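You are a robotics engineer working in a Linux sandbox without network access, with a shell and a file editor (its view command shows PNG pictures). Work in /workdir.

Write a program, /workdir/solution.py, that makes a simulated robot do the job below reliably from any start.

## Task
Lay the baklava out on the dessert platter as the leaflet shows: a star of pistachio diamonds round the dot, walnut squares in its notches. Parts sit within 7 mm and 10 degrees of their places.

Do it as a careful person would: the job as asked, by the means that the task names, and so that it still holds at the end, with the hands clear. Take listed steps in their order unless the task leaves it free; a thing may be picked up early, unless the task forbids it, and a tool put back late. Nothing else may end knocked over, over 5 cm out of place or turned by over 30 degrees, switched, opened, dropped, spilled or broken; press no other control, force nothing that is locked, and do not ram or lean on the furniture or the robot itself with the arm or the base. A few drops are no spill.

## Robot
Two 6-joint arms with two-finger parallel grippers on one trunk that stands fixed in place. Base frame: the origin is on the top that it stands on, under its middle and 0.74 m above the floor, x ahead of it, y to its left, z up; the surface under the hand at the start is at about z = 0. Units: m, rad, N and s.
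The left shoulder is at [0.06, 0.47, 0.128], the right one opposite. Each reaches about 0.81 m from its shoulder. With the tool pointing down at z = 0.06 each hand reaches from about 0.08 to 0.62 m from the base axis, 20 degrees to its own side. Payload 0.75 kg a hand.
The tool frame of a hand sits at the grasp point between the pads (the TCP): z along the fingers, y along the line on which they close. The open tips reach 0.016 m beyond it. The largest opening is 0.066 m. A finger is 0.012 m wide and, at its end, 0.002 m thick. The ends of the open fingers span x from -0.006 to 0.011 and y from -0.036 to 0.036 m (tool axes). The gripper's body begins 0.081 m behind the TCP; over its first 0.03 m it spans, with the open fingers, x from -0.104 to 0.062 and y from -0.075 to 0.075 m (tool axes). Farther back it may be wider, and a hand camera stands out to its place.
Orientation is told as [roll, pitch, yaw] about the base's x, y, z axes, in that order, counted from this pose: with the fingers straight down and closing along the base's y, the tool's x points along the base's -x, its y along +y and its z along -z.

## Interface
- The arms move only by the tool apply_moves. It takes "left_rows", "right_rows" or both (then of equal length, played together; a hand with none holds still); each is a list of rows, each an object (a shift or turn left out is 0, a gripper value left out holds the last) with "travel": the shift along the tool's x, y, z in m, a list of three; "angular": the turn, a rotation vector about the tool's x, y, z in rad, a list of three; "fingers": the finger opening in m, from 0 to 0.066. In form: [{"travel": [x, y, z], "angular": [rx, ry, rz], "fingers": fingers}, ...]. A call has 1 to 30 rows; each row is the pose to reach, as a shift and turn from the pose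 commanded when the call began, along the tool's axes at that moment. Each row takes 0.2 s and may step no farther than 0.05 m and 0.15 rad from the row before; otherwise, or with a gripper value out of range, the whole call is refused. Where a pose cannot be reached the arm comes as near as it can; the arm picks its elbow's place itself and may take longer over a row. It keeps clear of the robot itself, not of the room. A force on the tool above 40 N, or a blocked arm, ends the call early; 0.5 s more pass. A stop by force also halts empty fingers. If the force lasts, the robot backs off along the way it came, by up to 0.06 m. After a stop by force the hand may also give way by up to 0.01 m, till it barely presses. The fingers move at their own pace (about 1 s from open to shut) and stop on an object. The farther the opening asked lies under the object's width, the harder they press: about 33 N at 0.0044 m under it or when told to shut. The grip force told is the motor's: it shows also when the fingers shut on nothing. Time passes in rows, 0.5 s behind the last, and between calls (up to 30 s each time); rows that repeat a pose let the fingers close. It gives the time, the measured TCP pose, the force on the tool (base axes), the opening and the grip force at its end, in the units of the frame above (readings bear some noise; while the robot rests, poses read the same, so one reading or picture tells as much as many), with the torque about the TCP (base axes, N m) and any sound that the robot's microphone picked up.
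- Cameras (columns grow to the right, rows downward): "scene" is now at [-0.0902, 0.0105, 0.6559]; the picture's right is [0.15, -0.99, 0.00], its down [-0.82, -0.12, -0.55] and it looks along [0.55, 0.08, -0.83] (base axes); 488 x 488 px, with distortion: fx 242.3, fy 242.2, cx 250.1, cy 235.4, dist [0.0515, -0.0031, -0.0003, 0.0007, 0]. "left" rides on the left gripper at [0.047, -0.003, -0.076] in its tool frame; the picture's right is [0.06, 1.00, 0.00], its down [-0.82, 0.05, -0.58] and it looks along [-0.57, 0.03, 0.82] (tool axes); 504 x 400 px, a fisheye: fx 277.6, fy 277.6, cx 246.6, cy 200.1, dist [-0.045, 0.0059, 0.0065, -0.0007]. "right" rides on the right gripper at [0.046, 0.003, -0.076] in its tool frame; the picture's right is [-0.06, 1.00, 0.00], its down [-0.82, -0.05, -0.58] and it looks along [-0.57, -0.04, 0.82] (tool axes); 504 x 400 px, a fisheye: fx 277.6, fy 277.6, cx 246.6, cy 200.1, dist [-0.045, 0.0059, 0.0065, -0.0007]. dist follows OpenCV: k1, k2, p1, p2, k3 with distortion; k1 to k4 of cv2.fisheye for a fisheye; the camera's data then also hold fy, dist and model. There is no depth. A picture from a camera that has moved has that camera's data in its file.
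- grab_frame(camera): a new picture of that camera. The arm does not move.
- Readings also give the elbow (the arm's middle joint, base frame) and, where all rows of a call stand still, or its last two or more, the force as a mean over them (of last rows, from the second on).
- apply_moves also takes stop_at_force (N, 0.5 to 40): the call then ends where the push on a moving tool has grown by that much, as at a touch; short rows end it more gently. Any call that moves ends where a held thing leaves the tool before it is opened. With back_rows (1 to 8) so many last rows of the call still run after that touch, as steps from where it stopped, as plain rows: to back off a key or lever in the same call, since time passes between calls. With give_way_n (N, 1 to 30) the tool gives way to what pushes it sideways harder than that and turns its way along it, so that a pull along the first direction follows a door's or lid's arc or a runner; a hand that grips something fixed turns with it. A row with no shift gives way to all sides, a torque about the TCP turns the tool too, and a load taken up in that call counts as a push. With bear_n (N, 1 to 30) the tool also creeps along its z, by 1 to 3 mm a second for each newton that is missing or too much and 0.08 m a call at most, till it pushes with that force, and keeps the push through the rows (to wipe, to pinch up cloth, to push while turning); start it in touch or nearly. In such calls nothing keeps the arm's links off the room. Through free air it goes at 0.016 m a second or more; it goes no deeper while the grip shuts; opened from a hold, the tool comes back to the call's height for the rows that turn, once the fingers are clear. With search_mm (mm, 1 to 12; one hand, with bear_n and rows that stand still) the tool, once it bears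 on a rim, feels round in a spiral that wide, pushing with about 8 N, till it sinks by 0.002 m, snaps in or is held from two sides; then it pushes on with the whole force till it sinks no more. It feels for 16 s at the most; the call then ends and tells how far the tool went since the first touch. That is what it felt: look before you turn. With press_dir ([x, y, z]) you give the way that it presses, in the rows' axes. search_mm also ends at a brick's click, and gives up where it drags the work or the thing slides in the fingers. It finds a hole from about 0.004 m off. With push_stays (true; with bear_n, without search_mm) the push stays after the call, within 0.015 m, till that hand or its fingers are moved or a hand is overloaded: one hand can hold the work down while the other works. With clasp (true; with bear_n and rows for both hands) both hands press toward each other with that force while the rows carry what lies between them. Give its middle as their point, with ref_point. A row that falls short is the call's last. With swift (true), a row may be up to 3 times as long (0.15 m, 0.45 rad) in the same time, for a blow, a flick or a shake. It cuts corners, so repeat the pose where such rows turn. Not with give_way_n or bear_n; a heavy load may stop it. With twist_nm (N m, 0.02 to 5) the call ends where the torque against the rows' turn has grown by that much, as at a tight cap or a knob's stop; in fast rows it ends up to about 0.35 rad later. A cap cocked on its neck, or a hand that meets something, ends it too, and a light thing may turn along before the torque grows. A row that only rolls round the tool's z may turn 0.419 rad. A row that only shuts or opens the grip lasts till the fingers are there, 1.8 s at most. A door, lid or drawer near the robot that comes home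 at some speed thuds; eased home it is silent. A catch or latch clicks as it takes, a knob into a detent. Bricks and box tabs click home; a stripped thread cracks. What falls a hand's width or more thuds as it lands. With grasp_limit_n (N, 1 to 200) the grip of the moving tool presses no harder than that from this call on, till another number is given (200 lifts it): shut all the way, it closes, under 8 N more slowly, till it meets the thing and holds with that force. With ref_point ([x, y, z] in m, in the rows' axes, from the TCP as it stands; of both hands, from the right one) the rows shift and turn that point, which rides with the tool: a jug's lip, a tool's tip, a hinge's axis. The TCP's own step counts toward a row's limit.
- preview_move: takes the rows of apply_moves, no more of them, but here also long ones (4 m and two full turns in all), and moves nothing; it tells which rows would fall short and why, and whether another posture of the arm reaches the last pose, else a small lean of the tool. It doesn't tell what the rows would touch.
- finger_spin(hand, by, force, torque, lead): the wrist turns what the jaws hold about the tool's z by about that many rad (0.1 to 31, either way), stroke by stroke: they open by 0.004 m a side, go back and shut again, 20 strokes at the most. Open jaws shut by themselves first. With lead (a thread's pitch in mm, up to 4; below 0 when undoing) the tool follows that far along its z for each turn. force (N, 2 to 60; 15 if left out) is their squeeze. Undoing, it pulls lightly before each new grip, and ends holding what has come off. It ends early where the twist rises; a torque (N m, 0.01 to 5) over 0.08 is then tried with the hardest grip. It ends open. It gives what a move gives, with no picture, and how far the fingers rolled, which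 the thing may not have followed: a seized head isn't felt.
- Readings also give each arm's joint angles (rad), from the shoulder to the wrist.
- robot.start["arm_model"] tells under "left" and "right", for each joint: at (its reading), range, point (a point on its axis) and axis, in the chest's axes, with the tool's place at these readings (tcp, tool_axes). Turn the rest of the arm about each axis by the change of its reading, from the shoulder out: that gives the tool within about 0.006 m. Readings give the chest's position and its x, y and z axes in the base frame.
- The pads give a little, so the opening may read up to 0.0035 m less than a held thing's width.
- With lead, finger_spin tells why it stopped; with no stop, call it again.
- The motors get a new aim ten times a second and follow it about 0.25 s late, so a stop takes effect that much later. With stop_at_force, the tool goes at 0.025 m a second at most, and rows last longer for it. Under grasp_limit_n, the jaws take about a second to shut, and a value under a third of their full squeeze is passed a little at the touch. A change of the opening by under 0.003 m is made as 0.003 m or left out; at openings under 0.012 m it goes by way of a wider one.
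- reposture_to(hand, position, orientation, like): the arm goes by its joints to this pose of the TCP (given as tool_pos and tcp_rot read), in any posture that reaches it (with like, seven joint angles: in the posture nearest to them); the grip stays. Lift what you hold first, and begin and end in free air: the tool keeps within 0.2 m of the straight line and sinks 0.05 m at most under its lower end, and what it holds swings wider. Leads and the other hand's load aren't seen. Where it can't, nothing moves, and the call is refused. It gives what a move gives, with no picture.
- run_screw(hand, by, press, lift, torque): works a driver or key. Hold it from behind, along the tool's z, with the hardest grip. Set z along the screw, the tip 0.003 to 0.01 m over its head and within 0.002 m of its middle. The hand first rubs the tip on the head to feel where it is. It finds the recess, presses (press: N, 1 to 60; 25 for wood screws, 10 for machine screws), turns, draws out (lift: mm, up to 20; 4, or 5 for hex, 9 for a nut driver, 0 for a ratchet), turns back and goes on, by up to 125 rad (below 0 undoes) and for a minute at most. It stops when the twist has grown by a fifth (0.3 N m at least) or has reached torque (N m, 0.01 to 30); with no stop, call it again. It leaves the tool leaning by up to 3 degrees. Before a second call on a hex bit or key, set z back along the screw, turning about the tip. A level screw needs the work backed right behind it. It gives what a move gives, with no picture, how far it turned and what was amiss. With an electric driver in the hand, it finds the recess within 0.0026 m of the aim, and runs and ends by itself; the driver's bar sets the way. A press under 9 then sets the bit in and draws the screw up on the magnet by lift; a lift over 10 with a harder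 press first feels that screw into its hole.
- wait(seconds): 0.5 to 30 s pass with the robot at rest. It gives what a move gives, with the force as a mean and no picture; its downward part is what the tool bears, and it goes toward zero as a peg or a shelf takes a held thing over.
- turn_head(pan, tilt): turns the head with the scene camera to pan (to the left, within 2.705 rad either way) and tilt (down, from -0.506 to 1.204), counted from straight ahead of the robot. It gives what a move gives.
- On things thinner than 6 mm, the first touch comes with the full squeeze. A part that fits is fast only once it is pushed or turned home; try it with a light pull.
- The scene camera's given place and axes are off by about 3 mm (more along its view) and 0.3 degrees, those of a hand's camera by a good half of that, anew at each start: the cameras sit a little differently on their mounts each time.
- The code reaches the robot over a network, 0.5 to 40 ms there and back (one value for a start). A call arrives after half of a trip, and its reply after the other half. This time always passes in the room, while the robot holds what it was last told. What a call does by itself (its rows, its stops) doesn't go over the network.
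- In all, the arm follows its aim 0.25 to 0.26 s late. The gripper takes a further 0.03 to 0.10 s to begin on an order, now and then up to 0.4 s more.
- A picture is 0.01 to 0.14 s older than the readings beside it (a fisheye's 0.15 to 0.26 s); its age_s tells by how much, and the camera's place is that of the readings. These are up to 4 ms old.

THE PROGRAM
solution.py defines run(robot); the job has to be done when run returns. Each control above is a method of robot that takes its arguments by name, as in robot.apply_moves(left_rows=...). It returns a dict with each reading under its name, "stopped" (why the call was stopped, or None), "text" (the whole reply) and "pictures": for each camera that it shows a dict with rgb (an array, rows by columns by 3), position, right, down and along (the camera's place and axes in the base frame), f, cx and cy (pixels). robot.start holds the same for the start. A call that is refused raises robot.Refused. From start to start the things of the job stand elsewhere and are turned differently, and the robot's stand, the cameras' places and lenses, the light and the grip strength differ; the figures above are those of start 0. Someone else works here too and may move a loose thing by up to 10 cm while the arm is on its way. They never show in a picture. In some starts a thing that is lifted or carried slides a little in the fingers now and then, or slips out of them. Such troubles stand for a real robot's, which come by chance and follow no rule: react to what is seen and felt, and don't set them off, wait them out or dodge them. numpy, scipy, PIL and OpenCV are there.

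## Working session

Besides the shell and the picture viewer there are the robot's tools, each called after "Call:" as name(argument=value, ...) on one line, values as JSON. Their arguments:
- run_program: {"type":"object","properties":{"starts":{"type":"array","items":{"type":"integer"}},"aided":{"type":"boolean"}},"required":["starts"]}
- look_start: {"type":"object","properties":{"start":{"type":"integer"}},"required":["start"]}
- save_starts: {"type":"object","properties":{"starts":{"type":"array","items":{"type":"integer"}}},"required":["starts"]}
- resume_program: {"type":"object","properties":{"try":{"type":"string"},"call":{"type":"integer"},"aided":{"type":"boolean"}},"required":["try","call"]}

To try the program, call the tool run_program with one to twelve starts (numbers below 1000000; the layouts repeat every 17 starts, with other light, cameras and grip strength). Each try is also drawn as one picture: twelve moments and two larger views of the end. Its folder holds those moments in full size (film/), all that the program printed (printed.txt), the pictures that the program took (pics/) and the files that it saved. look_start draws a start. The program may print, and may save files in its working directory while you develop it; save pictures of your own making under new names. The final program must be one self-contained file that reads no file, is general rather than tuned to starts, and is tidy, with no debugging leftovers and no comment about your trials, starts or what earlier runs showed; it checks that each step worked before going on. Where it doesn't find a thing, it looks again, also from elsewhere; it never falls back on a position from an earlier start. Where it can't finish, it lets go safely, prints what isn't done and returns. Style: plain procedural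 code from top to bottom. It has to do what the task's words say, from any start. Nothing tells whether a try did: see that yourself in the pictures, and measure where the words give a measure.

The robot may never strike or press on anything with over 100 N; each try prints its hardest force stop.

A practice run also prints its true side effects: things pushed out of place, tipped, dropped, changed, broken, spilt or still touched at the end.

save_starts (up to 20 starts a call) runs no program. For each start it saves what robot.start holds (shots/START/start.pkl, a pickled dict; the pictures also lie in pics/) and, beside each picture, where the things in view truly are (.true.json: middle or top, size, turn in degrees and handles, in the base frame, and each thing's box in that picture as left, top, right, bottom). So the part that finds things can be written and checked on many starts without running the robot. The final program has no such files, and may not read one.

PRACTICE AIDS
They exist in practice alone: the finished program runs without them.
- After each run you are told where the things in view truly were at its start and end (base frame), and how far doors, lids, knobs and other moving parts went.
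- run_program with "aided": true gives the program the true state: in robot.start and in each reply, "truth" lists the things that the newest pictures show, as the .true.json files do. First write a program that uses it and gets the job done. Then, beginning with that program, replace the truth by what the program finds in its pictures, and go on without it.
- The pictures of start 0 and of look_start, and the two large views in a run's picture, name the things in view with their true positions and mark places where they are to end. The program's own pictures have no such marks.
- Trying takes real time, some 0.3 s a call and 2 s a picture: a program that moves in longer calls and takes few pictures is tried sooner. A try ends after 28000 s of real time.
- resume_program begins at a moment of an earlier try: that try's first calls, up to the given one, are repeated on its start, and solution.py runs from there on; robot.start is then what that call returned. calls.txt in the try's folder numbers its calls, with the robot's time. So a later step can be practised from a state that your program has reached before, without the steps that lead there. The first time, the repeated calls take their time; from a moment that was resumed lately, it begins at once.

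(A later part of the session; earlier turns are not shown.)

View /workdir/v/h0.png

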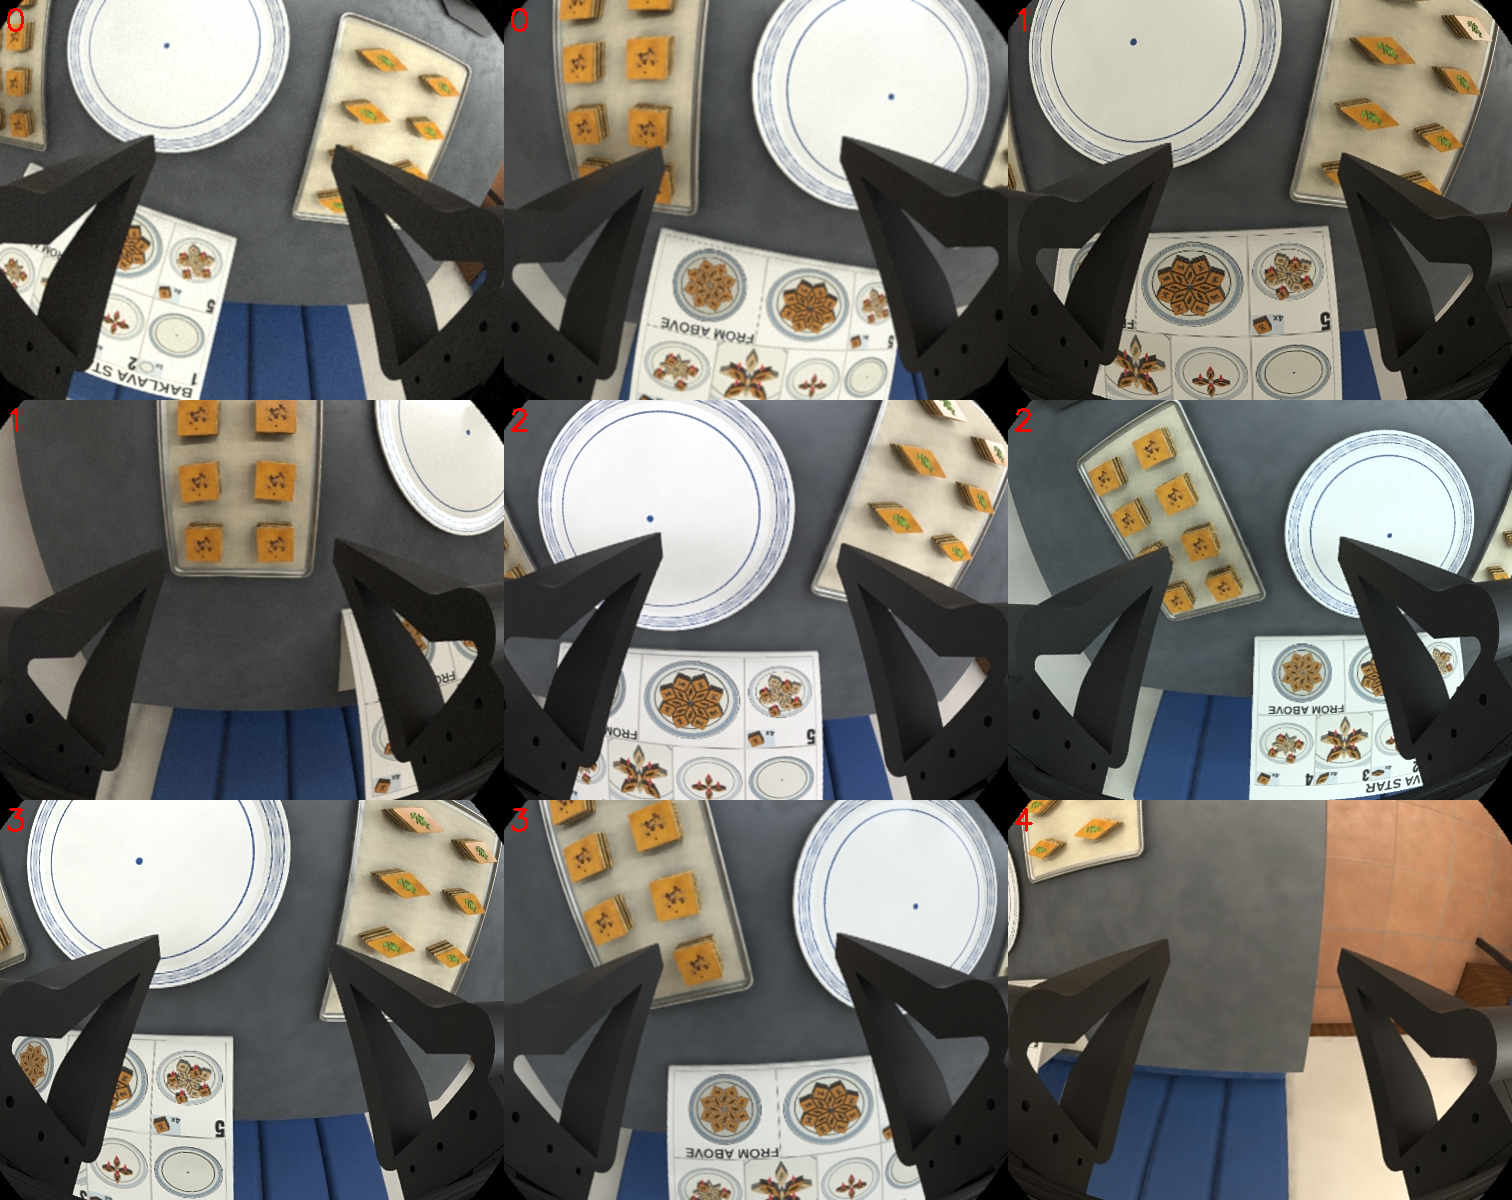

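```bash
cd /workdir; cat > geo.py <<'EOF'
import numpy as np, cv2, pickle, json
from scipy.spatial.transform import Rotation as Rot
def camR(p):
    R=np.array([p['right'],p['down'],p['along']],float).T
    u,_,v=np.linalg.svd(R); return u@v
def KD(p):
    return np.array([[p['f'],0,p['cx']],[0,p.get('fy',p['f']),p['cy']],[0,0,1.]]),np.array(p['dist'],float)
def rays(p,uv):
    K,D=KD(p); uv=np.array(uv,float).reshape(-1,1,2)
    n=cv2.fisheye.undistortPoints(uv,K,D) if p['model']=='fisheye' else cv2.undistortPoints(uv,K,D)
    d=np.c_[n.reshape(-1,2),np.ones(len(n))]
    d/=np.linalg.norm(d,axis=1)[:,None]
    return d@camR(p).T
def onz(p,uv,z):
    d=rays(p,uv); o=np.array(p['position'])
    return o+d*((z-o[2])/d[:,2])[:,None]
def proj(p,X):
    X=np.array(X,float).reshape(-1,3); c=(X-np.array(p['position']))@camR(p)
    K,D=KD(p)
    if p['model']=='fisheye':
        r=np.hypot(c[:,0],c[:,1])+1e-12; th=np.arctan2(r,c[:,2])
        td=th*(1+D[0]*th**2+D[1]*th**4+D[2]*th**6+D[3]*th**8)
        return np.c_[K[0,0]*td*c[:,0]/r+K[0,2],K[1,1]*td*c[:,1]/r+K[1,2]]
    return cv2.projectPoints(c,np.zeros(3),np.zeros(3),K,D)[0].reshape(-1,2)
def start(s): return pickle.load(open(f'/workdir/shots/{s}/start.pkl','rb'))
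def truth(s): return json.load(open(f'/workdir/shots/{s}/pics/000_scene.true.json'))['things']
EOF
python3 -c "
from geo import *
p=start(4)['pictures']['scene']
b=onz(p,[[686-488,681-488],[790-488,670-488]],0);print(b)
for z in [0.2,0.22,0.24,0.26,0.28]:
    t=onz(p,[[672-488,593-488],[793-488,583-488]],z);print(z,t,np.linalg.norm(t[0]-t[1]),np.linalg.norm(b[0]-b[1]))
print(start(4)['text'])
cv2.imwrite('v/a.png',cv2.resize(p['rgb'][85:205,175:315,::-1],None,fx=7,fy=7,interpolation=cv2.INTER_CUBIC))
"
```

```text
[[ 0.55226229  0.09778448  0.        ]
 [ 0.54460032 -0.3346239   0.        ]]
0.2 [[ 0.82171368  0.09902239  0.2       ]
 [ 0.81841159 -0.38270327  0.2       ]] 0.48173698117614216 0.4324762507956876
0.22 [[ 0.78151502  0.09417546  0.22      ]
 [ 0.77835826 -0.36634749  0.22      ]] 0.46053376897648807 0.4324762507956876
0.24 [[ 0.74131635  0.08932852  0.24      ]
 [ 0.73830493 -0.34999172  0.24      ]] 0.4393305567768339 0.4324762507956876
0.26 [[ 0.70111769  0.08448158  0.26      ]
 [ 0.6982516  -0.33363594  0.26      ]] 0.4181273445771798 0.4324762507956876
0.28 [[ 0.66091902  0.07963465  0.28      ]
 [ 0.65819828 -0.31728016  0.28      ]] 0.3969241323775256 0.4324762507956876
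time_s: 0.0
left_tool_pos: [0.3958, 0.4716, 0.2802]
left_tcp_rot: [-0.001, 0.021, 0.002]
left_ft_force: [-0.2, 0.1, 0.9]
left_ft_torque: [-0.04, 0.02, -0.01]
left_width: 0.066
left_finger_force: 0.0
left_joint angles: [-0.005, -0.051, 0.0, 1.456, 0.002, 1.758, -0.005]
left_elbow: [0.1042, 0.47, 0.4311]
right_tool_pos: [0.2719, -0.3599, 0.2876]
right_tcp_rot: [-0.005, 0.014, 0.002]
right_ft_force: [0.2, -0.1, -0.1]
right_ft_torque: [0.0, 0.03, -0.02]
right_width: 0.066
right_finger_force: 0.1
right_joint angles: [0.476, -0.368, 0.0, 1.745, 0.003, 1.78, 0.475]
right_elbow: [0.013, -0.4941, 0.4289]
chest position: [-0.0, 0.0, 0.128]
chest axes: [[1.0, -0.0002, 0.0], [0.0002, 1.0, 0.0], [0.0, 0.0, 1.0]]
head pan, tilt: [-0.161, 1.005]
```

View /workdir/v/a.png

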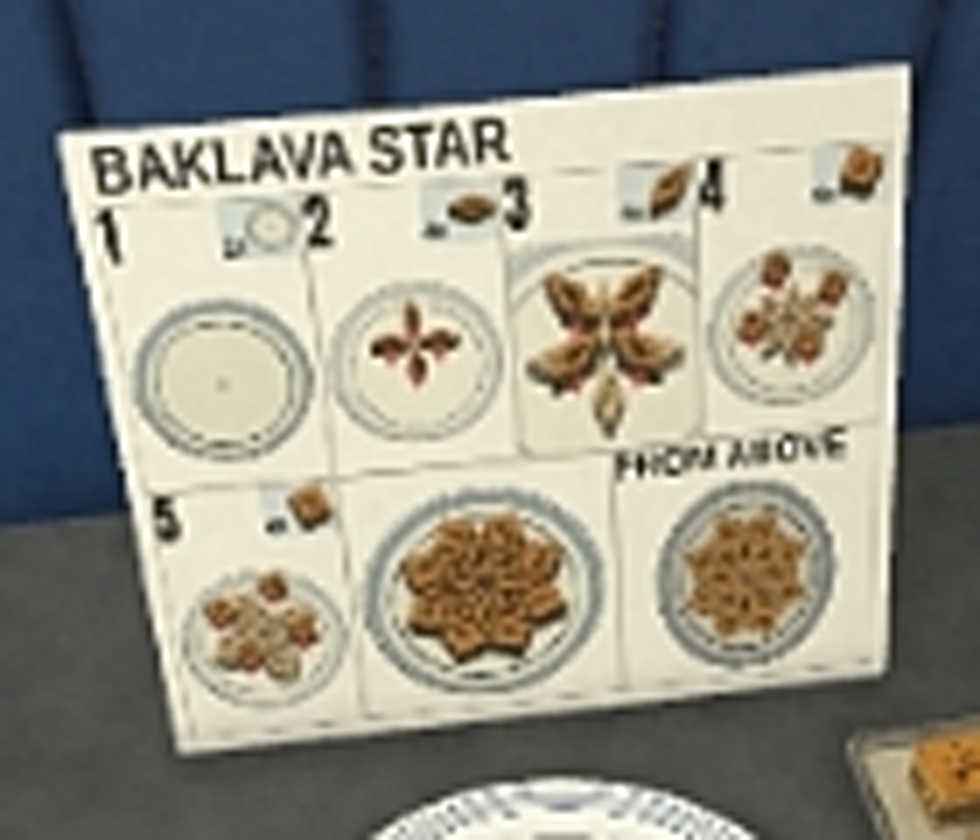

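```bash
cd /workdir; cat > solution.py <<'EOF'
import numpy as np, pickle, time
from scipy.spatial.transform import Rotation as Rot
R0=np.diag([-1.,1,-1])
def rot(rpy): return Rot.from_euler('xyz',rpy).as_matrix()@R0
def run(robot):
    st=robot.start
    cmd={h:[np.array(st[h+'_tool_pos']),rot([0,0,0])] for h in ('left','right')}
    log=[]
    def go(h,p,R,**kw):
        p0,Rc=cmd[h]
        t=Rc.T@(p-p0); w=Rot.from_matrix(Rc.T@R).as_rotvec()
        n=int(max(2,np.ceil(np.linalg.norm(t)/0.03),np.ceil(np.linalg.norm(w)/0.1)))
        rows=[dict(travel=(t*(i+1)/n).tolist(),angular=(w*(i+1)/n).tolist()) for i in range(n)]
        rows+=rows[-1:]*2
        t0=time.time()
        r=robot.apply_moves(**{h+'_rows':rows},**kw)
        cmd[h]=[np.array(p),R]
        print('cmd',np.round(p,4),Rot.from_matrix(R@R0).as_euler('xyz').round(3),'meas',r[h+'_tool_pos'],r[h+'_tcp_rot'],r['stopped'],list(r['pictures']),round(time.time()-t0,2))
        return r
    h='right'
    o=np.array([0.5523,0.0978,0]); ex=np.array([-0.0077,-0.4324,0]); ey=np.array([0.176,-0.003,0.246])
    n=np.cross(ex,ey); n/=np.linalg.norm(n)
    print(n)
    R=rot([0,-0.33,0])
    first=True
    for u,v,d in [(0.8,0.45,0.22),(0.8,0.21,0.135),(0.805,0.23,0.13),(0.46,0.24,0.135),(0.61,0.6,0.135),(0.85,0.6,0.135),(0.38,0.6,0.135),(0.14,0.21,0.135),(0.5,0.5,0.25)]:
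        c=o+u*ex+v*ey+n*d
        p=c-R@np.array([0.046,0.003,-0.076])
        r=go(h,p,R)
        if first: print(r['text']); print(r.keys()); first=False
        t0=time.time()
        g=robot.grab_frame(camera=h)
        print(g['text'],g.keys(),time.time()-t0)
        log.append(g['pictures'][h])
    print(robot.preview_move(right_rows=[dict(travel=[0,0,-0.05])]))
    print([a for a in dir(robot) if not a.startswith('_')])
    pickle.dump(log,open('log.pkl','wb'))
EOF
```

```text
(no output)
```

Call:
run_program(starts=[4], aided=true)

```text
start 4: the program ran to its end; ended at 18 s after 19 calls; force stops 0; side effects: none; picture: runs/003_start4/film.png
truly, at the start (base frame, m): dessert platter middle [0.335, -0.1, 0.008], turned -93.0 degrees; pistachio baklava middle [0.088, 0.255, 0.018], turned -91.0 degrees; pistachio baklava middle [0.083, 0.15, 0.018], turned -92.0 degrees; pistachio baklava middle [0.159, 0.256, 0.018], turned -96.0 degrees; pistachio baklava middle [0.159, 0.146, 0.018], turned -94.0 degrees; pistachio baklava middle [0.237, 0.254, 0.018], turned -87.0 degrees; pistachio baklava middle [0.232, 0.145, 0.018], turned -91.0 degrees; pistachio baklava middle [0.307, 0.252, 0.018], turned -91.0 degrees; pistachio baklava middle [0.308, 0.146, 0.018], turned -95.0 degrees; walnut baklava middle [0.223, -0.349, 0.018], turned -91.0 degrees; walnut baklava middle [0.226, -0.432, 0.018], turned -93.0 degrees; walnut baklava middle [0.294, -0.347, 0.018], turned -88.0 degrees; walnut baklava middle [0.297, -0.429, 0.018], turned -90.0 degrees; walnut baklava middle [0.369, -0.346, 0.018], turned -92.0 degrees; walnut baklava middle [0.372, -0.428, 0.018], turned -85.0 degrees; walnut baklava middle [0.443, -0.341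, 0.018], turned -85.0 degrees
truly, at the end (base frame, m): dessert platter middle [0.335, -0.1, 0.008], turned -93.0 degrees; pistachio baklava middle [0.088, 0.255, 0.018], turned -91.0 degrees; pistachio baklava middle [0.083, 0.15, 0.018], turned -92.0 degrees; pistachio baklava middle [0.159, 0.256, 0.018], turned -96.0 degrees; pistachio baklava middle [0.159, 0.146, 0.018], turned -94.0 degrees; pistachio baklava middle [0.237, 0.254, 0.018], turned -87.0 degrees; pistachio baklava middle [0.232, 0.145, 0.018], turned -91.0 degrees; pistachio baklava middle [0.307, 0.252, 0.018], turned -91.0 degrees; pistachio baklava middle [0.308, 0.146, 0.018], turned -95.0 degrees; walnut baklava middle [0.223, -0.349, 0.018], turned -91.0 degrees; walnut baklava middle [0.226, -0.432, 0.018], turned -93.0 degrees; walnut baklava middle [0.294, -0.347, 0.018], turned -88.0 degrees; walnut baklava middle [0.297, -0.429, 0.018], turned -90.0 degrees; walnut baklava middle [0.369, -0.346, 0.018], turned -92.0 degrees; walnut baklava middle [0.372, -0.428, 0.018], turned -85.0 degrees; walnut baklava middle [0.443, -0.341, 0.018], turned -85.0 degrees
opped': None, 'text': 'every row is in reach', 'every row is in reach': '', 'truth': [{'name': 'dessert platter', 'centre': [0.335, -0.1, 0.008], 'size': [0.3, 0.3, 0.016], 'yaw': -93.0, 'tilt': 0, 'foot_top_z': [0.0, 0.017]}, {'name': 'pistachio baklava', 'centre': [0.088, 0.255, 0.018], 'size': [0.071, 0.029, 0.028], 'yaw': -91.0, 'tilt': 0, 'foot_top_z': [0.004, 0.032]}, {'name': 'pistachio baklava', 'centre': [0.083, 0.15, 0.018], 'size': [0.071, 0.029, 0.028], 'yaw': -92.0, 'tilt': 0, 'foot_top_z': [0.004, 0.032]}, {'name': 'pistachio baklava', 'centre': [0.159, 0.256, 0.018], 'size': [0.071, 0.029, 0.028], 'yaw': -96.0,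 'tilt': 0, 'foot_top_z': [0.004, 0.032]}, {'name': 'pistachio baklava', 'centre': [0.159, 0.146, 0.018], 'size': [0.071, 0.029, 0.028], 'yaw': -94.0, 'tilt': 0, 'foot_top_z': [0.004, 0.032]}, {'name': 'pistachio baklava', 'centre': [0.237, 0.254, 0.018], 'size': [0.071, 0.029, 0.028], 'yaw': -87.0, 'tilt': 0, 'foot_top_z': [0.004, 0.032]}, {'name': 'pistachio baklava', 'centre': [0.232, 0.145, 0.018], 'size': [0.071, 0.029, 0.028], 'yaw': -91.0, 'tilt': 0, 'foot_top_z': [0.004, 0.032]}, {'name': 'pistachio baklava', 'centre': [0.307, 0.252, 0.018], 'size': [0.071, 0.029, 0.028], 'yaw': -91.0, 'tilt': 0, 'foot_top_z': [0.004, 0.032]}, {'name': 'pistachio baklava', 'centre': [0.308, 0.146, 0.018], 'size': [0.071, 0.029, 0.028], 'yaw': -95.0, 'tilt': 0, 'foot_top_z': [0.004, 0.032]}, {'name': 'walnut baklava', 'centre': [0.223, -0.349, 0.018], 'size': [0.042, 0.042, 0.028], 'yaw': -91.0, 'tilt': 0, 'foot_top_z': [0.004, 0.032]}, {'name': 'walnut baklava', 'centre': [0.226, -0.432, 0.018], 'size': [0.042, 0.042, 0.028], 'yaw': -93.0, 'tilt': 0, 'foot_top_z': [0.004, 0.032]}, {'name': 'walnut baklava', 'centre': [0.294, -0.347, 0.018], 'size': [0.042, 0.042, 0.028], 'yaw': -88.0, 'tilt': 0, 'foot_top_z': [0.004, 0.032]}, {'name': 'walnut baklava', 'centre': [0.297, -0.429, 0.018], 'size': [0.042, 0.042, 0.028], 'yaw': -90.0, 'tilt': 0, 'foot_top_z': [0.004, 0.032]}, {'name': 'walnut baklava', 'centre': [0.369, -0.346, 0.018], 'size': [0.042, 0.042, 0.028], 'yaw': -92.0, 'tilt': 0, 'foot_top_z': [0.004, 0.032]}, {'name': 'walnut baklava', 'centre': [0.372, -0.428, 0.018], 'size': [0.042, 0.042, 0.028], 'yaw': -85.0, 'tilt': 0, 'foot_top_z': [0.004, 0.032]}, {'name': 'walnut baklava', 'centre': [0.443, -0.341, 0.018], 'size': [0.042, 0.042, 0.028], 'yaw': -85.0, 'tilt': 0, 'foot_top_z':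 [0.004, 0.032]}], 'pictures': {}}
['Refused', 'start']
```

```bash
cd /workdir; ls -R runs/003_start4 | head -60; cut -c1-400 runs/003_start4/printed.txt | head -90; cat runs/003_start4/calls.txt | cut -c1-200
```

```text
runs/003_start4:
calls.txt
film
film.png
log.pkl
pics
printed.txt
solution.py

runs/003_start4/film:
00_0s.png
01_0s.png
02_6s.png
03_6s.png
04_6s.png
05_11s.png
06_11s.png
07_18s.png
08_18s.png
09_18s.png
10_18s.png
11_18s.png

runs/003_start4/pics:
000_left.json
000_left.png
000_right.json
000_right.png
000_scene.json
000_scene.png
002_right.json
002_right.png
004_right.json
004_right.png
007_right.json
007_right.png
009_right.json
009_right.png
011_right.json
011_right.png
014_right.json
014_right.png
016_right.json
016_right.png
018_right.json
018_right.png
021_right.json
021_right.png
[-0.81311764  0.01447966  0.58191928]
cmd [ 0.5146 -0.2493  0.1817] [ 0.   -0.33  0.  ] meas [0.5124, -0.2521, 0.1765] [-0.012, -0.304, 0.002] None [] 1.78
time_s: 3.0
left_tool_pos: [0.3956, 0.4716, 0.2803]
left_tcp_rot: [-0.002, 0.023, 0.001]
left_ft_force: [-1.1, 0.3, -0.1]
left_mean force: [-0.84, -0.19, -0.49]
left_ft_torque: [0.02, -0.02, 0.0]
left_width: 0.066
left_finger_force: 0.1
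left_joint angles: [-0.005, -0.051, 0.0, 1.456, 0.002, 1.759, -0.005]
left_elbow: [0.1042, 0.47, 0.4311]
right_tool_pos: [0.5124, -0.2521, 0.1765]
right_tcp_rot: [-0.012, -0.304, 0.002]
right_ft_force: [-4.3, -2.6, -1.5]
right_mean force: [-3.75, -2.93, -1.43]
right_ft_torque: [-0.02, 0.09, 0.0]
right_width: 0.066
right_finger_force: 0.0
right_joint angles: [0.511, 0.321, 0.0, 1.339, -0.168, 1.225, 0.546]
right_elbow: [0.1921, -0.3959, 0.3941]
right joints allow a turn about the tool's z of: [2.443, -3.491]
chest position: [-0.0, 0.0, 0.128]
chest axes: [[1.0, 0.0, 0.0], [0.0, 1.0, 0.0], [0.0, 0.0, 1.0]]
head pan, tilt: [-0.161, 1.005]
dict_keys(['stopped', 'text', 'time_s', 'left_tool_pos', 'left_tcp_rot', 'left_ft_force', 'left_mean force', 'left_ft_torque', 'left_width', 'left_finger_force', 'left_joint angles', 'left_elbow', 'right_tool_pos', 'right_tcp_rot', 'right_ft_force', 'right_mean force', 'right_ft_torque', 'right_width', 'right_finger_force', 'right_joint angles', 'right_elbow', "right joints allow a turn about the 
taken dict_keys(['stopped', 'text', 'taken', 'truth', 'pictures']) 1.2634174823760986
cmd [ 0.5415 -0.2498  0.0732] [ 0.   -0.33  0.  ] meas [0.5391, -0.2466, 0.0749] [-0.003, -0.318, 0.007] None [] 1.11
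taken dict_keys(['stopped', 'text', 'taken', 'truth', 'pictures']) 1.1165966987609863
cmd [ 0.549  -0.2521  0.0752] [ 0.   -0.33  0.  ] meas [0.5431, -0.251, 0.0699] [-0.011, -0.309, 0.002] None [] 0.86
taken dict_keys(['stopped', 'text', 'taken', 'truth', 'pictures']) 1.3139028549194336
cmd [ 0.5494 -0.1029  0.0806] [ 0.   -0.33  0.  ] meas [0.5426, -0.1036, 0.0735] [-0.017, -0.305, 0.011] None [] 1.28
taken dict_keys(['stopped', 'text', 'taken', 'truth', 'pictures']) 1.1024408340454102
cmd [ 0.6116 -0.1688  0.1692] [ 0.   -0.33  0.  ] meas [0.5927, -0.1523, 0.1383] [-0.014, -0.307, 0.0] None [] 0.99
taken dict_keys(['stopped', 'text', 'taken', 'truth', 'pictures']) 0.9793837070465088
cmd [ 0.6097 -0.2726  0.1692] [ 0.   -0.33  0.  ] meas [0.5925, -0.2561, 0.1279] [-0.016, -0.288, 0.0] None [] 1.29
taken dict_keys(['stopped', 'text', 'taken', 'truth', 'pictures']) 1.2207226753234863
cmd [ 0.6133 -0.0694  0.1692] [ 0.   -0.33  0.  ] meas [0.5938, -0.1504, 0.1394] [-0.007, -0.311, 0.007] None [] 1.17
taken dict_keys(['stopped', 'text', 'taken', 'truth', 'pictures']) 1.1217494010925293
cmd [0.5466 0.0356 0.0732] [ 0.   -0.33  0.  ] meas [0.5242, -0.0478, 0.0416] [-0.021, -0.302, 0.014] None [] 1.88
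taken dict_keys(['stopped', 'text', 'taken', 'truth', 'pictures']) 1.175621747970581
cmd [ 0.5013 -0.1193  0.2115] [ 0.   -0.33  0.  ] meas [0.4826, -0.1985, 0.1762] [-0.015, -0.303, 0.005] None [] 1.74
taken dict_keys(['stopped', 'text', 'taken', 'truth', 'pictures']) 1.498689889907837
{'stopped': None, 'text': 'every row is in reach', 'every row is in reach': '', 'truth': [{'name': 'dessert platter', 'centre': [0.335, -0.1, 0.008], 'size': [0.3, 0.3, 0.016], 'yaw': -93.0, 'tilt': 0, 'foot_top_z': [0.0, 0.017]}, {'name': 'pistachio baklava', 'centre': [0.088, 0.255, 0.018], 'size': [0.071, 0.029, 0.028], 'yaw': -91.0, 'tilt': 0, 'foot_top_z': [0.004, 0.032]}, {'name': 'pistachio
['Refused', 'start']
1 3.0 s apply_moves
2 3.0 s grab_frame
3 4.8 s apply_moves
4 4.8 s grab_frame
5 6.2 s apply_moves
6 6.2 s grab_frame
7 8.2 s apply_moves
8 8.2 s grab_frame
9 9.6 s apply_moves
10 9.6 s grab_frame
11 11.4 s apply_moves
12 11.4 s grab_frame
13 13.0 s apply_moves
14 13.1 s grab_frame
15 15.2 s apply_moves
16 15.2 s grab_frame
17 17.8 s apply_moves
18 17.8 s grab_frame
19 17.9 s preview_move
```

```bash
cd /workdir; python3 -c "
import pickle,cv2,numpy as np
L=pickle.load(open('runs/003_start4/log.pkl','rb'))
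ims=[p['rgb'][::-1,::-1,::-1] for p in L]
cv2.imwrite('v/a.png',np.vstack([np.hstack(ims[3*j:3*j+3]) for j in range(3)]))
"
```

```text
(no output)
```

View /workdir/v/a.png

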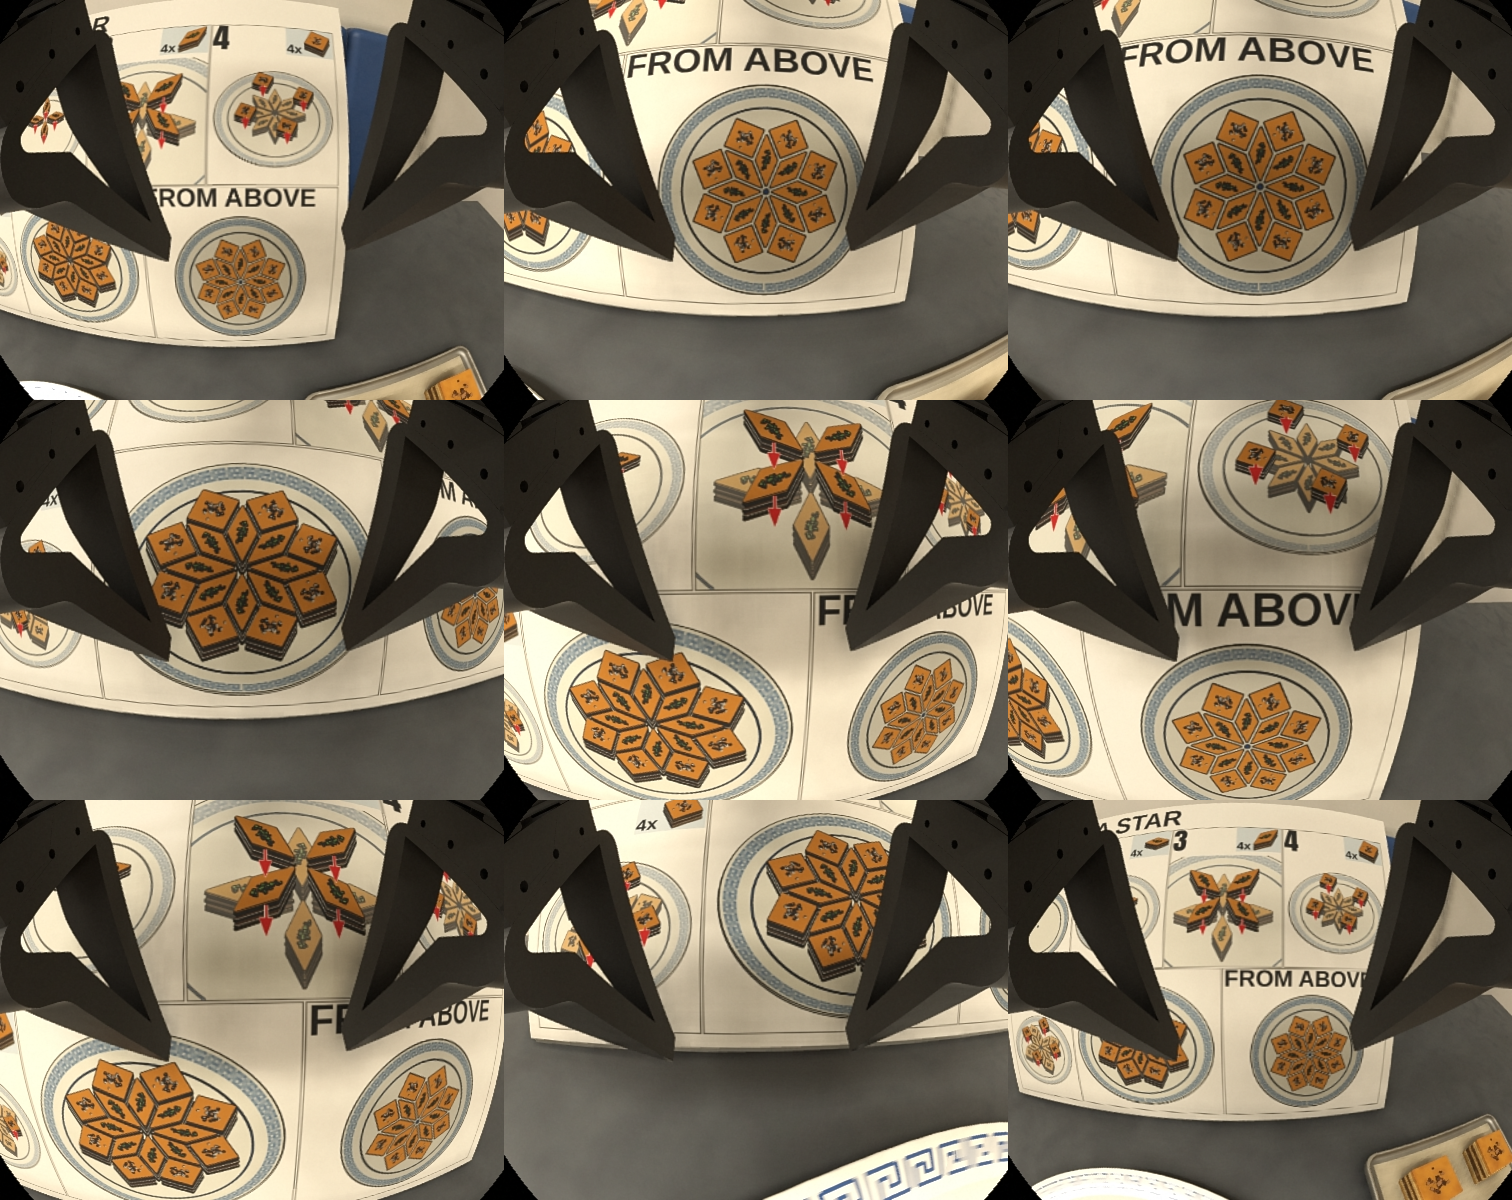

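```bash
cd /workdir; cat > leaf.py <<'EOF'
from geo import *
L=pickle.load(open('runs/003_start4/log.pkl','rb'))
o=np.array([0.5523,0.0978,0]); ex=np.array([-0.0077,-0.4324,0]); ey=np.array([0.176,-0.003,0.246])
n=np.cross(ex,ey); n/=np.linalg.norm(n); ex/=np.linalg.norm(ex); ey=np.cross(n,ex)
outs=[]
for k,dot in [(1,(766-504,191)),(2,(1260-1008,186))]:
    p=L[k]; uv=(503-dot[0],399-dot[1])
    d=rays(p,[uv])[0]; c=p['position']+d*((o-p['position'])@n)/(d@n)
    g=(np.arange(900)-450)*0.00013
    X=c+g[None,:,None]*ex-g[:,None,None]*ey
    m=proj(p,X).reshape(900,900,2).astype('f4')
    im=cv2.remap(p['rgb'][:,:,::-1],m[...,0],m[...,1],cv2.INTER_CUBIC)
    outs.append(im); cv2.imwrite(f'v/leaf{k}.png',im)
cv2.imwrite('v/a.png',outs[1])
EOF
python3 leaf.py
```

```text
(no output)
```

View /workdir/v/a.png

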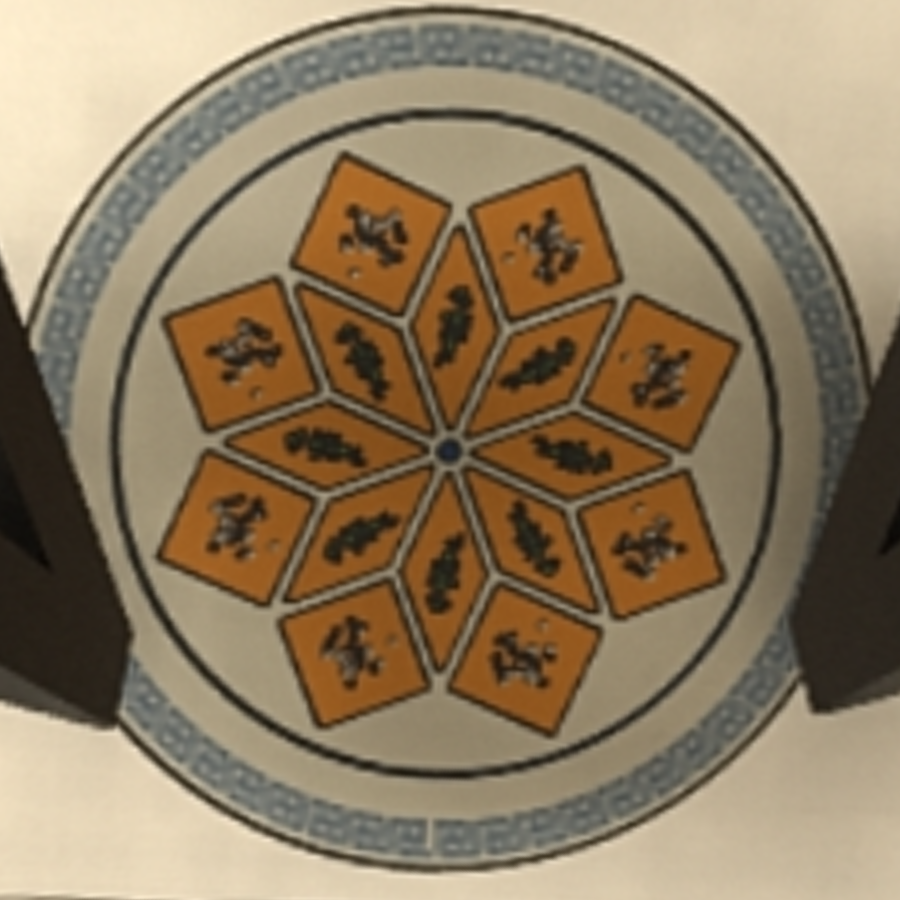

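```bash
cd /workdir; cat > lib0.py <<'EOF'
import numpy as np, pickle, time
from scipy.spatial.transform import Rotation as Rot
R0=np.diag([-1.,1,-1])
def rot(rpy): return Rot.from_euler('xyz',rpy).as_matrix()@R0
def rpy(R): return Rot.from_matrix(R@R0).as_euler('xyz')
class Rig:
    def __init__(s,robot):
        s.r=robot; s.cmd={}; s.log=[]; s.last=robot.start
    def rec(s,kind,h,r):
        s.last=r if 'time_s' in r else s.last
        s.log.append(dict(kind=kind,hand=h,cmd={k:(v[0].copy(),v[1].copy()) for k,v in s.cmd.items()},r={k:v for k,v in r.items() if k!='text'}))
    def home(s,h,p,e):
        r=s.r.reposture_to(hand=h,position=list(p),orientation=list(e))
        s.cmd[h]=[np.array(p,float),rot(e)]; s.rec('home',h,r); print('home',h,p,e,r[h+'_tool_pos'],r[h+'_tcp_rot'],r['time_s'])
    def go(s,h,p,R=None,fingers=None,hold=1,step=0.03,**kw):
        p=np.array(p,float); p0,Rc=s.cmd[h]; R=Rc if R is None else R
        t=Rc.T@(p-p0); w=Rot.from_matrix(Rc.T@R).as_rotvec()
        n=int(max(1,np.ceil(np.linalg.norm(t)/step),np.ceil(np.linalg.norm(w)/0.13)))
        rows=[dict(travel=(t*(i+1)/n).tolist(),angular=(w*(i+1)/n).tolist()) for i in range(n)]
        rows+=[dict(rows[-1]) for _ in range(hold)]
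        if fingers is not None:
            for x in rows: x['fingers']=fingers
        r=s.r.apply_moves(**{h+'_rows':rows},**kw)
        s.cmd[h]=[p,R]; s.rec('go',h,r)
        print(h,'cmd',np.round(p,4),rpy(R).round(3),'err',((np.array(r[h+'_tool_pos'])-p)*1000).round(1),np.round(r[h+'_tcp_rot']-rpy(R),3),r[h+'_width'],r[h+'_finger_force'],r['stopped'],r['time_s'])
        return r
    def pic(s,c):
        g=s.r.grab_frame(camera=c); s.rec('pic',c,g); s.log[-1]['read']=s.last; return g
    def wait(s,t,h):
        r=s.r.wait(seconds=t); s.rec('wait',h,r); print('wait',t,((np.array(r[h+'_tool_pos'])-s.cmd[h][0])*1000).round(1)); return r
    def save(s):
        for l in s.log:
            if 'read' in l: l['read']={k:v for k,v in l['read'].items() if k not in('pictures','text')}
        pickle.dump(dict(log=s.log,start=s.r.start),open('log.pkl','wb'))
EOF
cat lib0.py > solution.py; cat >> solution.py <<'EOF'
def run(robot):
    g=Rig(robot); T=robot.start['truth']
    pl=np.array(T[0]['centre'])
    g.home('right',[0.3,-0.35,0.2],[0,0,0]); g.home('left',[0.3,0.35,0.2],[0,0,0])
    g.pic('scene')
    rng=np.random.default_rng(0)
    for h,sg,name in (('left',1,'pist'),('right',-1,'wal')):
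        ps=[np.array(t['centre']) for t in T if name in t['name']]
        for i,z,y in [(3,0.15,0),(3,0.08,0),(3,0.06,1.2*sg),(3,0.06,-1.2*sg),(0,0.06,-1.2*sg),(6,0.06,-1.2*sg),(6,0.06,0)]:
            g.go(h,[ps[i][0],ps[i][1],z],rot([0,0,y])); g.pic(h)
        g.go(h,[pl[0]-0.04,pl[1]+0.05*sg,0.12],rot([0,0,-0.9*sg])); g.pic(h)
        for z in (0.08,0.05):
            g.go(h,[pl[0]-0.04,pl[1]+0.05*sg,z]); g.pic(h)
        for y in (-2.2,-1.5,0,0.8,1.6):
            g.go(h,[pl[0]-0.04,pl[1]+0.05*sg,0.06],rot([0,0,y*sg])); g.pic(h)
        g.go(h,[pl[0]-0.04,pl[1]+0.05*sg,0.06],rot([0,0,-0.9*sg])); g.pic(h)
        g.wait(1,h); g.wait(3,h); g.pic(h)
        c=g.cmd[h][0].copy()
        for ax in (np.array([0.6,-0.8*sg,0]),np.array([0.8*sg,0.6,0]),np.array([0,0,1.])):
            for d in (2,4,6,10,14,12,10,8,6,4,0):
                g.go(h,c+ax*d/1000)
                if d in (14,0): g.pic(h)
        g.go(h,[0.3,0.35*sg,0.2],rot([0,0,0]))
    # fingers as the other hand sees them
    g.go('left',[0.25,0.05,0.15],rot([0,0,np.pi/2*-1+0.0]))
    g.go('right',[0.25,-0.12,0.10],rot([0,-0.0,np.pi/2]))
    g.pic('right'); g.pic('left'); g.pic('scene')
    g.save()
EOF
python3 - <<'EOF'
import re
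s=open('/workdir/solution.py').read()
i=s.index("    # fingers as")
s=s[:i]+"    g.save()\n"
open('/workdir/solution.py','w').write(s)
EOF
```

```text
(no output)
```

Call:
run_program(starts=[15,9], aided=true)

```text
start 15: the program ran to its end; ended at 157 s after 153 calls; force stops 0; side effects: none; picture: runs/004_start15/film.png
truly, at the start (base frame, m): dessert platter middle [0.366, 0.007, 0.008], turned 179.0 degrees; pistachio baklava middle [0.235, 0.358, 0.018], turned -80.0 degrees; pistachio baklava middle [0.249, 0.253, 0.018], turned -82.0 degrees; pistachio baklava middle [0.304, 0.371, 0.018], turned -85.0 degrees; pistachio baklava middle [0.325, 0.263, 0.018], turned -83.0 degrees; pistachio baklava middle [0.381, 0.384, 0.018], turned -76.0 degrees; pistachio baklava middle [0.397, 0.276, 0.018], turned -80.0 degrees; pistachio baklava middle [0.45, 0.395, 0.018], turned -80.0 degrees; pistachio baklava middle [0.471, 0.291, 0.018], turned -85.0 degrees; walnut baklava middle [0.208, -0.225, 0.018], turned -96.0 degrees; walnut baklava middle [0.203, -0.308, 0.018], turned -98.0 degrees; walnut baklava middle [0.279, -0.229, 0.018], turned -94.0 degrees; walnut baklava middle [0.274, -0.311, 0.018], turned -95.0 degrees; walnut baklava middle [0.354, -0.235, 0.018], turned -97.0 degrees; walnut baklava middle [0.349, -0.317, 0.018], turned -91.0 degrees; walnut baklava middle [0.428, -0.237, 0.018], turned -91.0 degrees
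truly, at the end (base frame, m): dessert platter middle [0.305, -0.003, 0.008], turned 179.0 degrees; pistachio baklava middle [0.235, 0.358, 0.018], turned -80.0 degrees; pistachio baklava middle [0.249, 0.253, 0.018], turned -82.0 degrees; pistachio baklava middle [0.304, 0.371, 0.018], turned -85.0 degrees; pistachio baklava middle [0.325, 0.263, 0.018], turned -83.0 degrees; pistachio baklava middle [0.381, 0.384, 0.018], turned -76.0 degrees; pistachio baklava middle [0.397, 0.276, 0.018], turned -80.0 degrees; pistachio baklava middle [0.45, 0.395, 0.018], turned -80.0 degrees; pistachio baklava middle [0.471, 0.291, 0.018], turned -85.0 degrees; walnut baklava middle [0.208, -0.225, 0.018], turned -96.0 degrees; walnut baklava middle [0.203, -0.308, 0.018], turned -98.0 degrees; walnut baklava middle [0.279, -0.229, 0.018], turned -94.0 degrees; walnut baklava middle [0.274, -0.311, 0.018], turned -95.0 degrees; walnut baklava middle [0.354, -0.235, 0.018], turned -97.0 degrees; walnut baklava middle [0.349, -0.317, 0.018], turned -91.0 degrees; walnut baklava middle [0.428, -0.237, 0.018], turned -91.0 degrees
 -4.5 -17.4] [-0.006  0.035 -0.003] 0.0659 0.0 None 135.2
right cmd [ 0.3212 -0.0394  0.06  ] [0.  0.  0.9] err [  0.4  -4.8 -17.4] [-0.007  0.035 -0.001] 0.0659 0.1 None 136.1
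right cmd [ 0.318 -0.037  0.06 ] [0.  0.  0.9] err [ -0.9  -5.3 -17. ] [-0.007  0.037 -0.001] 0.0659 0.1 None 137.0
right cmd [ 0.3148 -0.0346  0.06  ] [0.  0.  0.9] err [ -1.4  -5.3 -16.7] [-0.007  0.037 -0.001] 0.0659 0.0 None 137.9
right cmd [ 0.3164 -0.0358  0.06  ] [0.  0.  0.9] err [ -3.   -4.  -16.5] [-0.007  0.037 -0.001] 0.0659 0.0 None 138.8
right cmd [ 0.318 -0.037  0.06 ] [0.  0.  0.9] err [ -4.5  -2.6 -16.4] [-0.007  0.035 -0.001] 0.0659 0.1 None 139.7
right cmd [ 0.3196 -0.0382  0.06  ] [0.  0.  0.9] err [ -5.   -1.9 -16.4] [-0.007  0.035  0.   ] 0.0659 0.1 None 140.7
right cmd [ 0.3212 -0.0394  0.06  ] [0.  0.  0.9] err [ -4.8  -1.7 -16.3] [-0.007  0.035 -0.001] 0.0659 0.1 None 141.6
right cmd [ 0.3228 -0.0406  0.06  ] [0.  0.  0.9] err [ -4.4  -1.6 -16.3] [-0.007  0.033 -0.001] 0.0659 0.1 None 142.5
right cmd [ 0.326 -0.043  0.06 ] [0.  0.  0.9] err [ -3.7  -1.6 -16.7] [-0.005  0.033 -0.003] 0.0659 0.0 None 143.4
right cmd [ 0.326 -0.043  0.062] [0.  0.  0.9] err [ -3.8  -1.9 -18.6] [-0.007  0.034 -0.001] 0.0659 0.1 None 144.3
right cmd [ 0.326 -0.043  0.064] [0.  0.  0.9] err [ -4.6  -3.3 -19.6] [-0.007  0.041 -0.002] 0.0659 0.2 None 145.2
right cmd [ 0.326 -0.043  0.066] [0.  0.  0.9] err [ -4.5  -3.5 -20.3] [-0.007  0.041 -0.002] 0.0659 0.0 None 146.1
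right cmd [ 0.326 -0.043  0.07 ] [0.  0.  0.9] err [ -5.5  -5.  -22.1] [-0.009  0.049 -0.003] 0.0659 0.0 None 147.0
right cmd [ 0.326 -0.043  0.074] [0.  0.  0.9] err [ -5.6  -5.2 -22.4] [-0.009  0.049 -0.003] 0.0659 0.0 None 147.9
right cmd [ 0.326 -0.043  0.072] [0.  0.  0.9] err [ -5.4  -4.9 -20. ] [-0.007  0.047 -0.003] 0.0659 0.1 None 148.9
right cmd [ 0.326 -0.043  0.07 ] [0.  0.  0.9] err [ -4.8  -4.4 -17.7] [-0.007  0.043 -0.003] 0.0659 0.0 None 149.8
right cmd [ 0.326 -0.043  0.068] [0.  0.  0.9] err [ -4.2  -3.7 -15.5] [-0.007  0.038 -0.003] 0.0659 0.0 None 150.7
right cmd [ 0.326 -0.043  0.066] [0.  0.  0.9] err [ -3.7  -2.7 -13.6] [-0.005  0.031 -0.003] 0.0659 0.1 None 151.6
right cmd [ 0.326 -0.043  0.064] [0.  0.  0.9] err [ -2.6  -1.  -11.5] [-0.005  0.022 -0.003] 0.0659 0.0 None 152.5
right cmd [ 0.326 -0.043  0.06 ] [0.  0.  0.9] err [-2.5 -0.7 -9.4] [-0.004  0.019 -0.003] 0.0659 0.1 None 153.4
right cmd [ 0.3  -0.35  0.2 ] [0. 0. 0.] err [ 1.2  0.8 -2.5] [-0.007  0.01   0.002] 0.0659 0.0 None 156.5

start 9: the program ran to its end; ended at 157 s after 153 calls; force stops 0; side effects: none; picture: runs/004_start9/film.png
truly, at the start (base frame, m): dessert platter middle [0.295, -0.01, 0.008], turned 90.0 degrees; pistachio baklava middle [0.241, 0.375, 0.018], turned -101.0 degrees; pistachio baklava middle [0.218, 0.272, 0.018], turned -102.0 degrees; pistachio baklava middle [0.311, 0.363, 0.018], turned -106.0 degrees; pistachio baklava middle [0.292, 0.255, 0.018], turned -104.0 degrees; pistachio baklava middle [0.387, 0.348, 0.018], turned -97.0 degrees; pistachio baklava middle [0.364, 0.241, 0.018], turned -101.0 degrees; pistachio baklava middle [0.456, 0.333, 0.018], turned -101.0 degrees; pistachio baklava middle [0.439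, 0.229, 0.018], turned -105.0 degrees; walnut baklava middle [0.2, -0.239, 0.018], turned -95.0 degrees; walnut baklava middle [0.197, -0.323, 0.018], turned -97.0 degrees; walnut baklava middle [0.271, -0.242, 0.018], turned -92.0 degrees; walnut baklava middle [0.268, -0.324, 0.018], turned -94.0 degrees; walnut baklava middle [0.346, -0.246, 0.018], turned -96.0 degrees; walnut baklava middle [0.343, -0.328, 0.018], turned -89.0 degrees; walnut baklava middle [0.42, -0.247, 0.018], turned -89.0 degrees
truly, at the end (base frame, m): dessert platter middle [0.295, -0.01, 0.008], turned 90.0 degrees; pistachio baklava middle [0.241, 0.375, 0.018], turned -101.0 degrees; pistachio baklava middle [0.218, 0.272, 0.018], turned -102.0 degrees; pistachio baklava middle [0.311, 0.363, 0.018], turned -106.0 degrees; pistachio baklava middle [0.292, 0.255, 0.018], turned -104.0 degrees; pistachio baklava middle [0.387, 0.348, 0.018], turned -97.0 degrees; pistachio baklava middle [0.364, 0.241, 0.018], turned -101.0 degrees; pistachio baklava middle [0.456, 0.333, 0.018], turned -101.0 degrees; pistachio baklava middle [0.439, 0.229, 0.018], turned -105.0 degrees; walnut baklava middle [0.2, -0.239, 0.018], turned -95.0 degrees; walnut baklava middle [0.197, -0.323, 0.018], turned -97.0 degrees; walnut baklava middle [0.271, -0.242, 0.018], turned -92.0 degrees; walnut baklava middle [0.268, -0.324, 0.018], turned -94.0 degrees; walnut baklava middle [0.346, -0.246, 0.018], turned -96.0 degrees; walnut baklava middle [0.343, -0.328, 0.018], turned -89.0 degrees; walnut baklava middle [0.42, -0.247, 0.018], turned -89.0 degrees
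.7  -4.9 -14.8] [-0.005  0.036 -0.001] 0.0661 0.0 None 136.0
right cmd [ 0.2502 -0.0564  0.06  ] [0.  0.  0.9] err [  0.   -5.  -14.6] [-0.005  0.035 -0.001] 0.0661 0.2 None 136.9
right cmd [ 0.247 -0.054  0.06 ] [0.  0.  0.9] err [ -0.1  -6.1 -14.4] [-0.005  0.035 -0.001] 0.0661 0.0 None 137.8
right cmd [ 0.2438 -0.0516  0.06  ] [0.  0.  0.9] err [ -0.8  -6.4 -14.4] [-0.005  0.035 -0.001] 0.0661 0.1 None 138.7
right cmd [ 0.2454 -0.0528  0.06  ] [0.  0.  0.9] err [ -2.4  -5.2 -14.2] [-0.005  0.035 -0.001] 0.0661 0.1 None 139.7
right cmd [ 0.247 -0.054  0.06 ] [0.  0.  0.9] err [ -3.9  -4.  -14.1] [-0.005  0.035  0.   ] 0.0661 0.0 None 140.6
right cmd [ 0.2486 -0.0552  0.06  ] [0.  0.  0.9] err [ -5.2  -2.9 -14. ] [-0.005  0.033  0.002] 0.0661 0.0 None 141.5
right cmd [ 0.2502 -0.0564  0.06  ] [0.  0.  0.9] err [ -3.8  -3.1 -13.7] [-0.005  0.033  0.001] 0.0661 0.0 None 142.4
right cmd [ 0.2518 -0.0576  0.06  ] [0.  0.  0.9] err [ -3.6  -2.7 -13.8] [-0.005  0.033  0.001] 0.0661 0.1 None 143.3
right cmd [ 0.255 -0.06   0.06 ] [0.  0.  0.9] err [ -3.4  -2.6 -14.4] [-0.005  0.035  0.002] 0.0661 0.0 None 144.2
right cmd [ 0.255 -0.06   0.062] [0.  0.  0.9] err [ -3.5  -2.9 -16.2] [-0.005  0.037  0.002] 0.0661 0.1 None 145.1
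right cmd [ 0.255 -0.06   0.064] [0.  0.  0.9] err [ -3.7  -3.8 -16.8] [-0.005  0.038  0.003] 0.0661 0.1 None 146.1
right cmd [ 0.255 -0.06   0.066] [0.  0.  0.9] err [ -3.9  -4.1 -17.2] [-0.005  0.038  0.003] 0.0661 0.1 None 147.0
right cmd [ 0.255 -0.06   0.07 ] [0.  0.  0.9] err [ -4.5  -5.3 -18.3] [-0.007  0.043  0.001] 0.0661 0.1 None 147.9
right cmd [ 0.255 -0.06   0.074] [0.  0.  0.9] err [ -4.3  -4.9 -18.5] [-0.007  0.045  0.001] 0.0661 0.1 None 148.8
right cmd [ 0.255 -0.06   0.072] [0.  0.  0.9] err [ -4.2  -4.8 -16.2] [-0.007  0.044  0.001] 0.0661 0.0 None 149.7
right cmd [ 0.255 -0.06   0.07 ] [0.  0.  0.9] err [ -3.4  -3.3 -14.1] [-0.005  0.037  0.   ] 0.0661 0.0 None 150.7
right cmd [ 0.255 -0.06   0.068] [0.  0.  0.9] err [ -2.8  -2.3 -12.2] [-0.003  0.03   0.001] 0.0661 0.0 None 151.6
right cmd [ 0.255 -0.06   0.066] [0.  0.  0.9] err [ -2.2  -1.5 -10.2] [-0.004  0.026  0.002] 0.0661 0.1 None 152.5
right cmd [ 0.255 -0.06   0.064] [0.  0.  0.9] err [-2.4 -1.5 -9.4] [-0.002  0.023  0.002] 0.0661 0.1 None 153.4
right cmd [ 0.255 -0.06   0.06 ] [0.  0.  0.9] err [-2.6 -1.9 -7.7] [-0.002  0.02   0.002] 0.0661 0.0 None 154.3
right cmd [ 0.3  -0.35  0.2 ] [0. 0. 0.] err [-1.6  1.5 -7.5] [-0.011  0.019  0.002] 0.0661 0.0 None 157.2
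```

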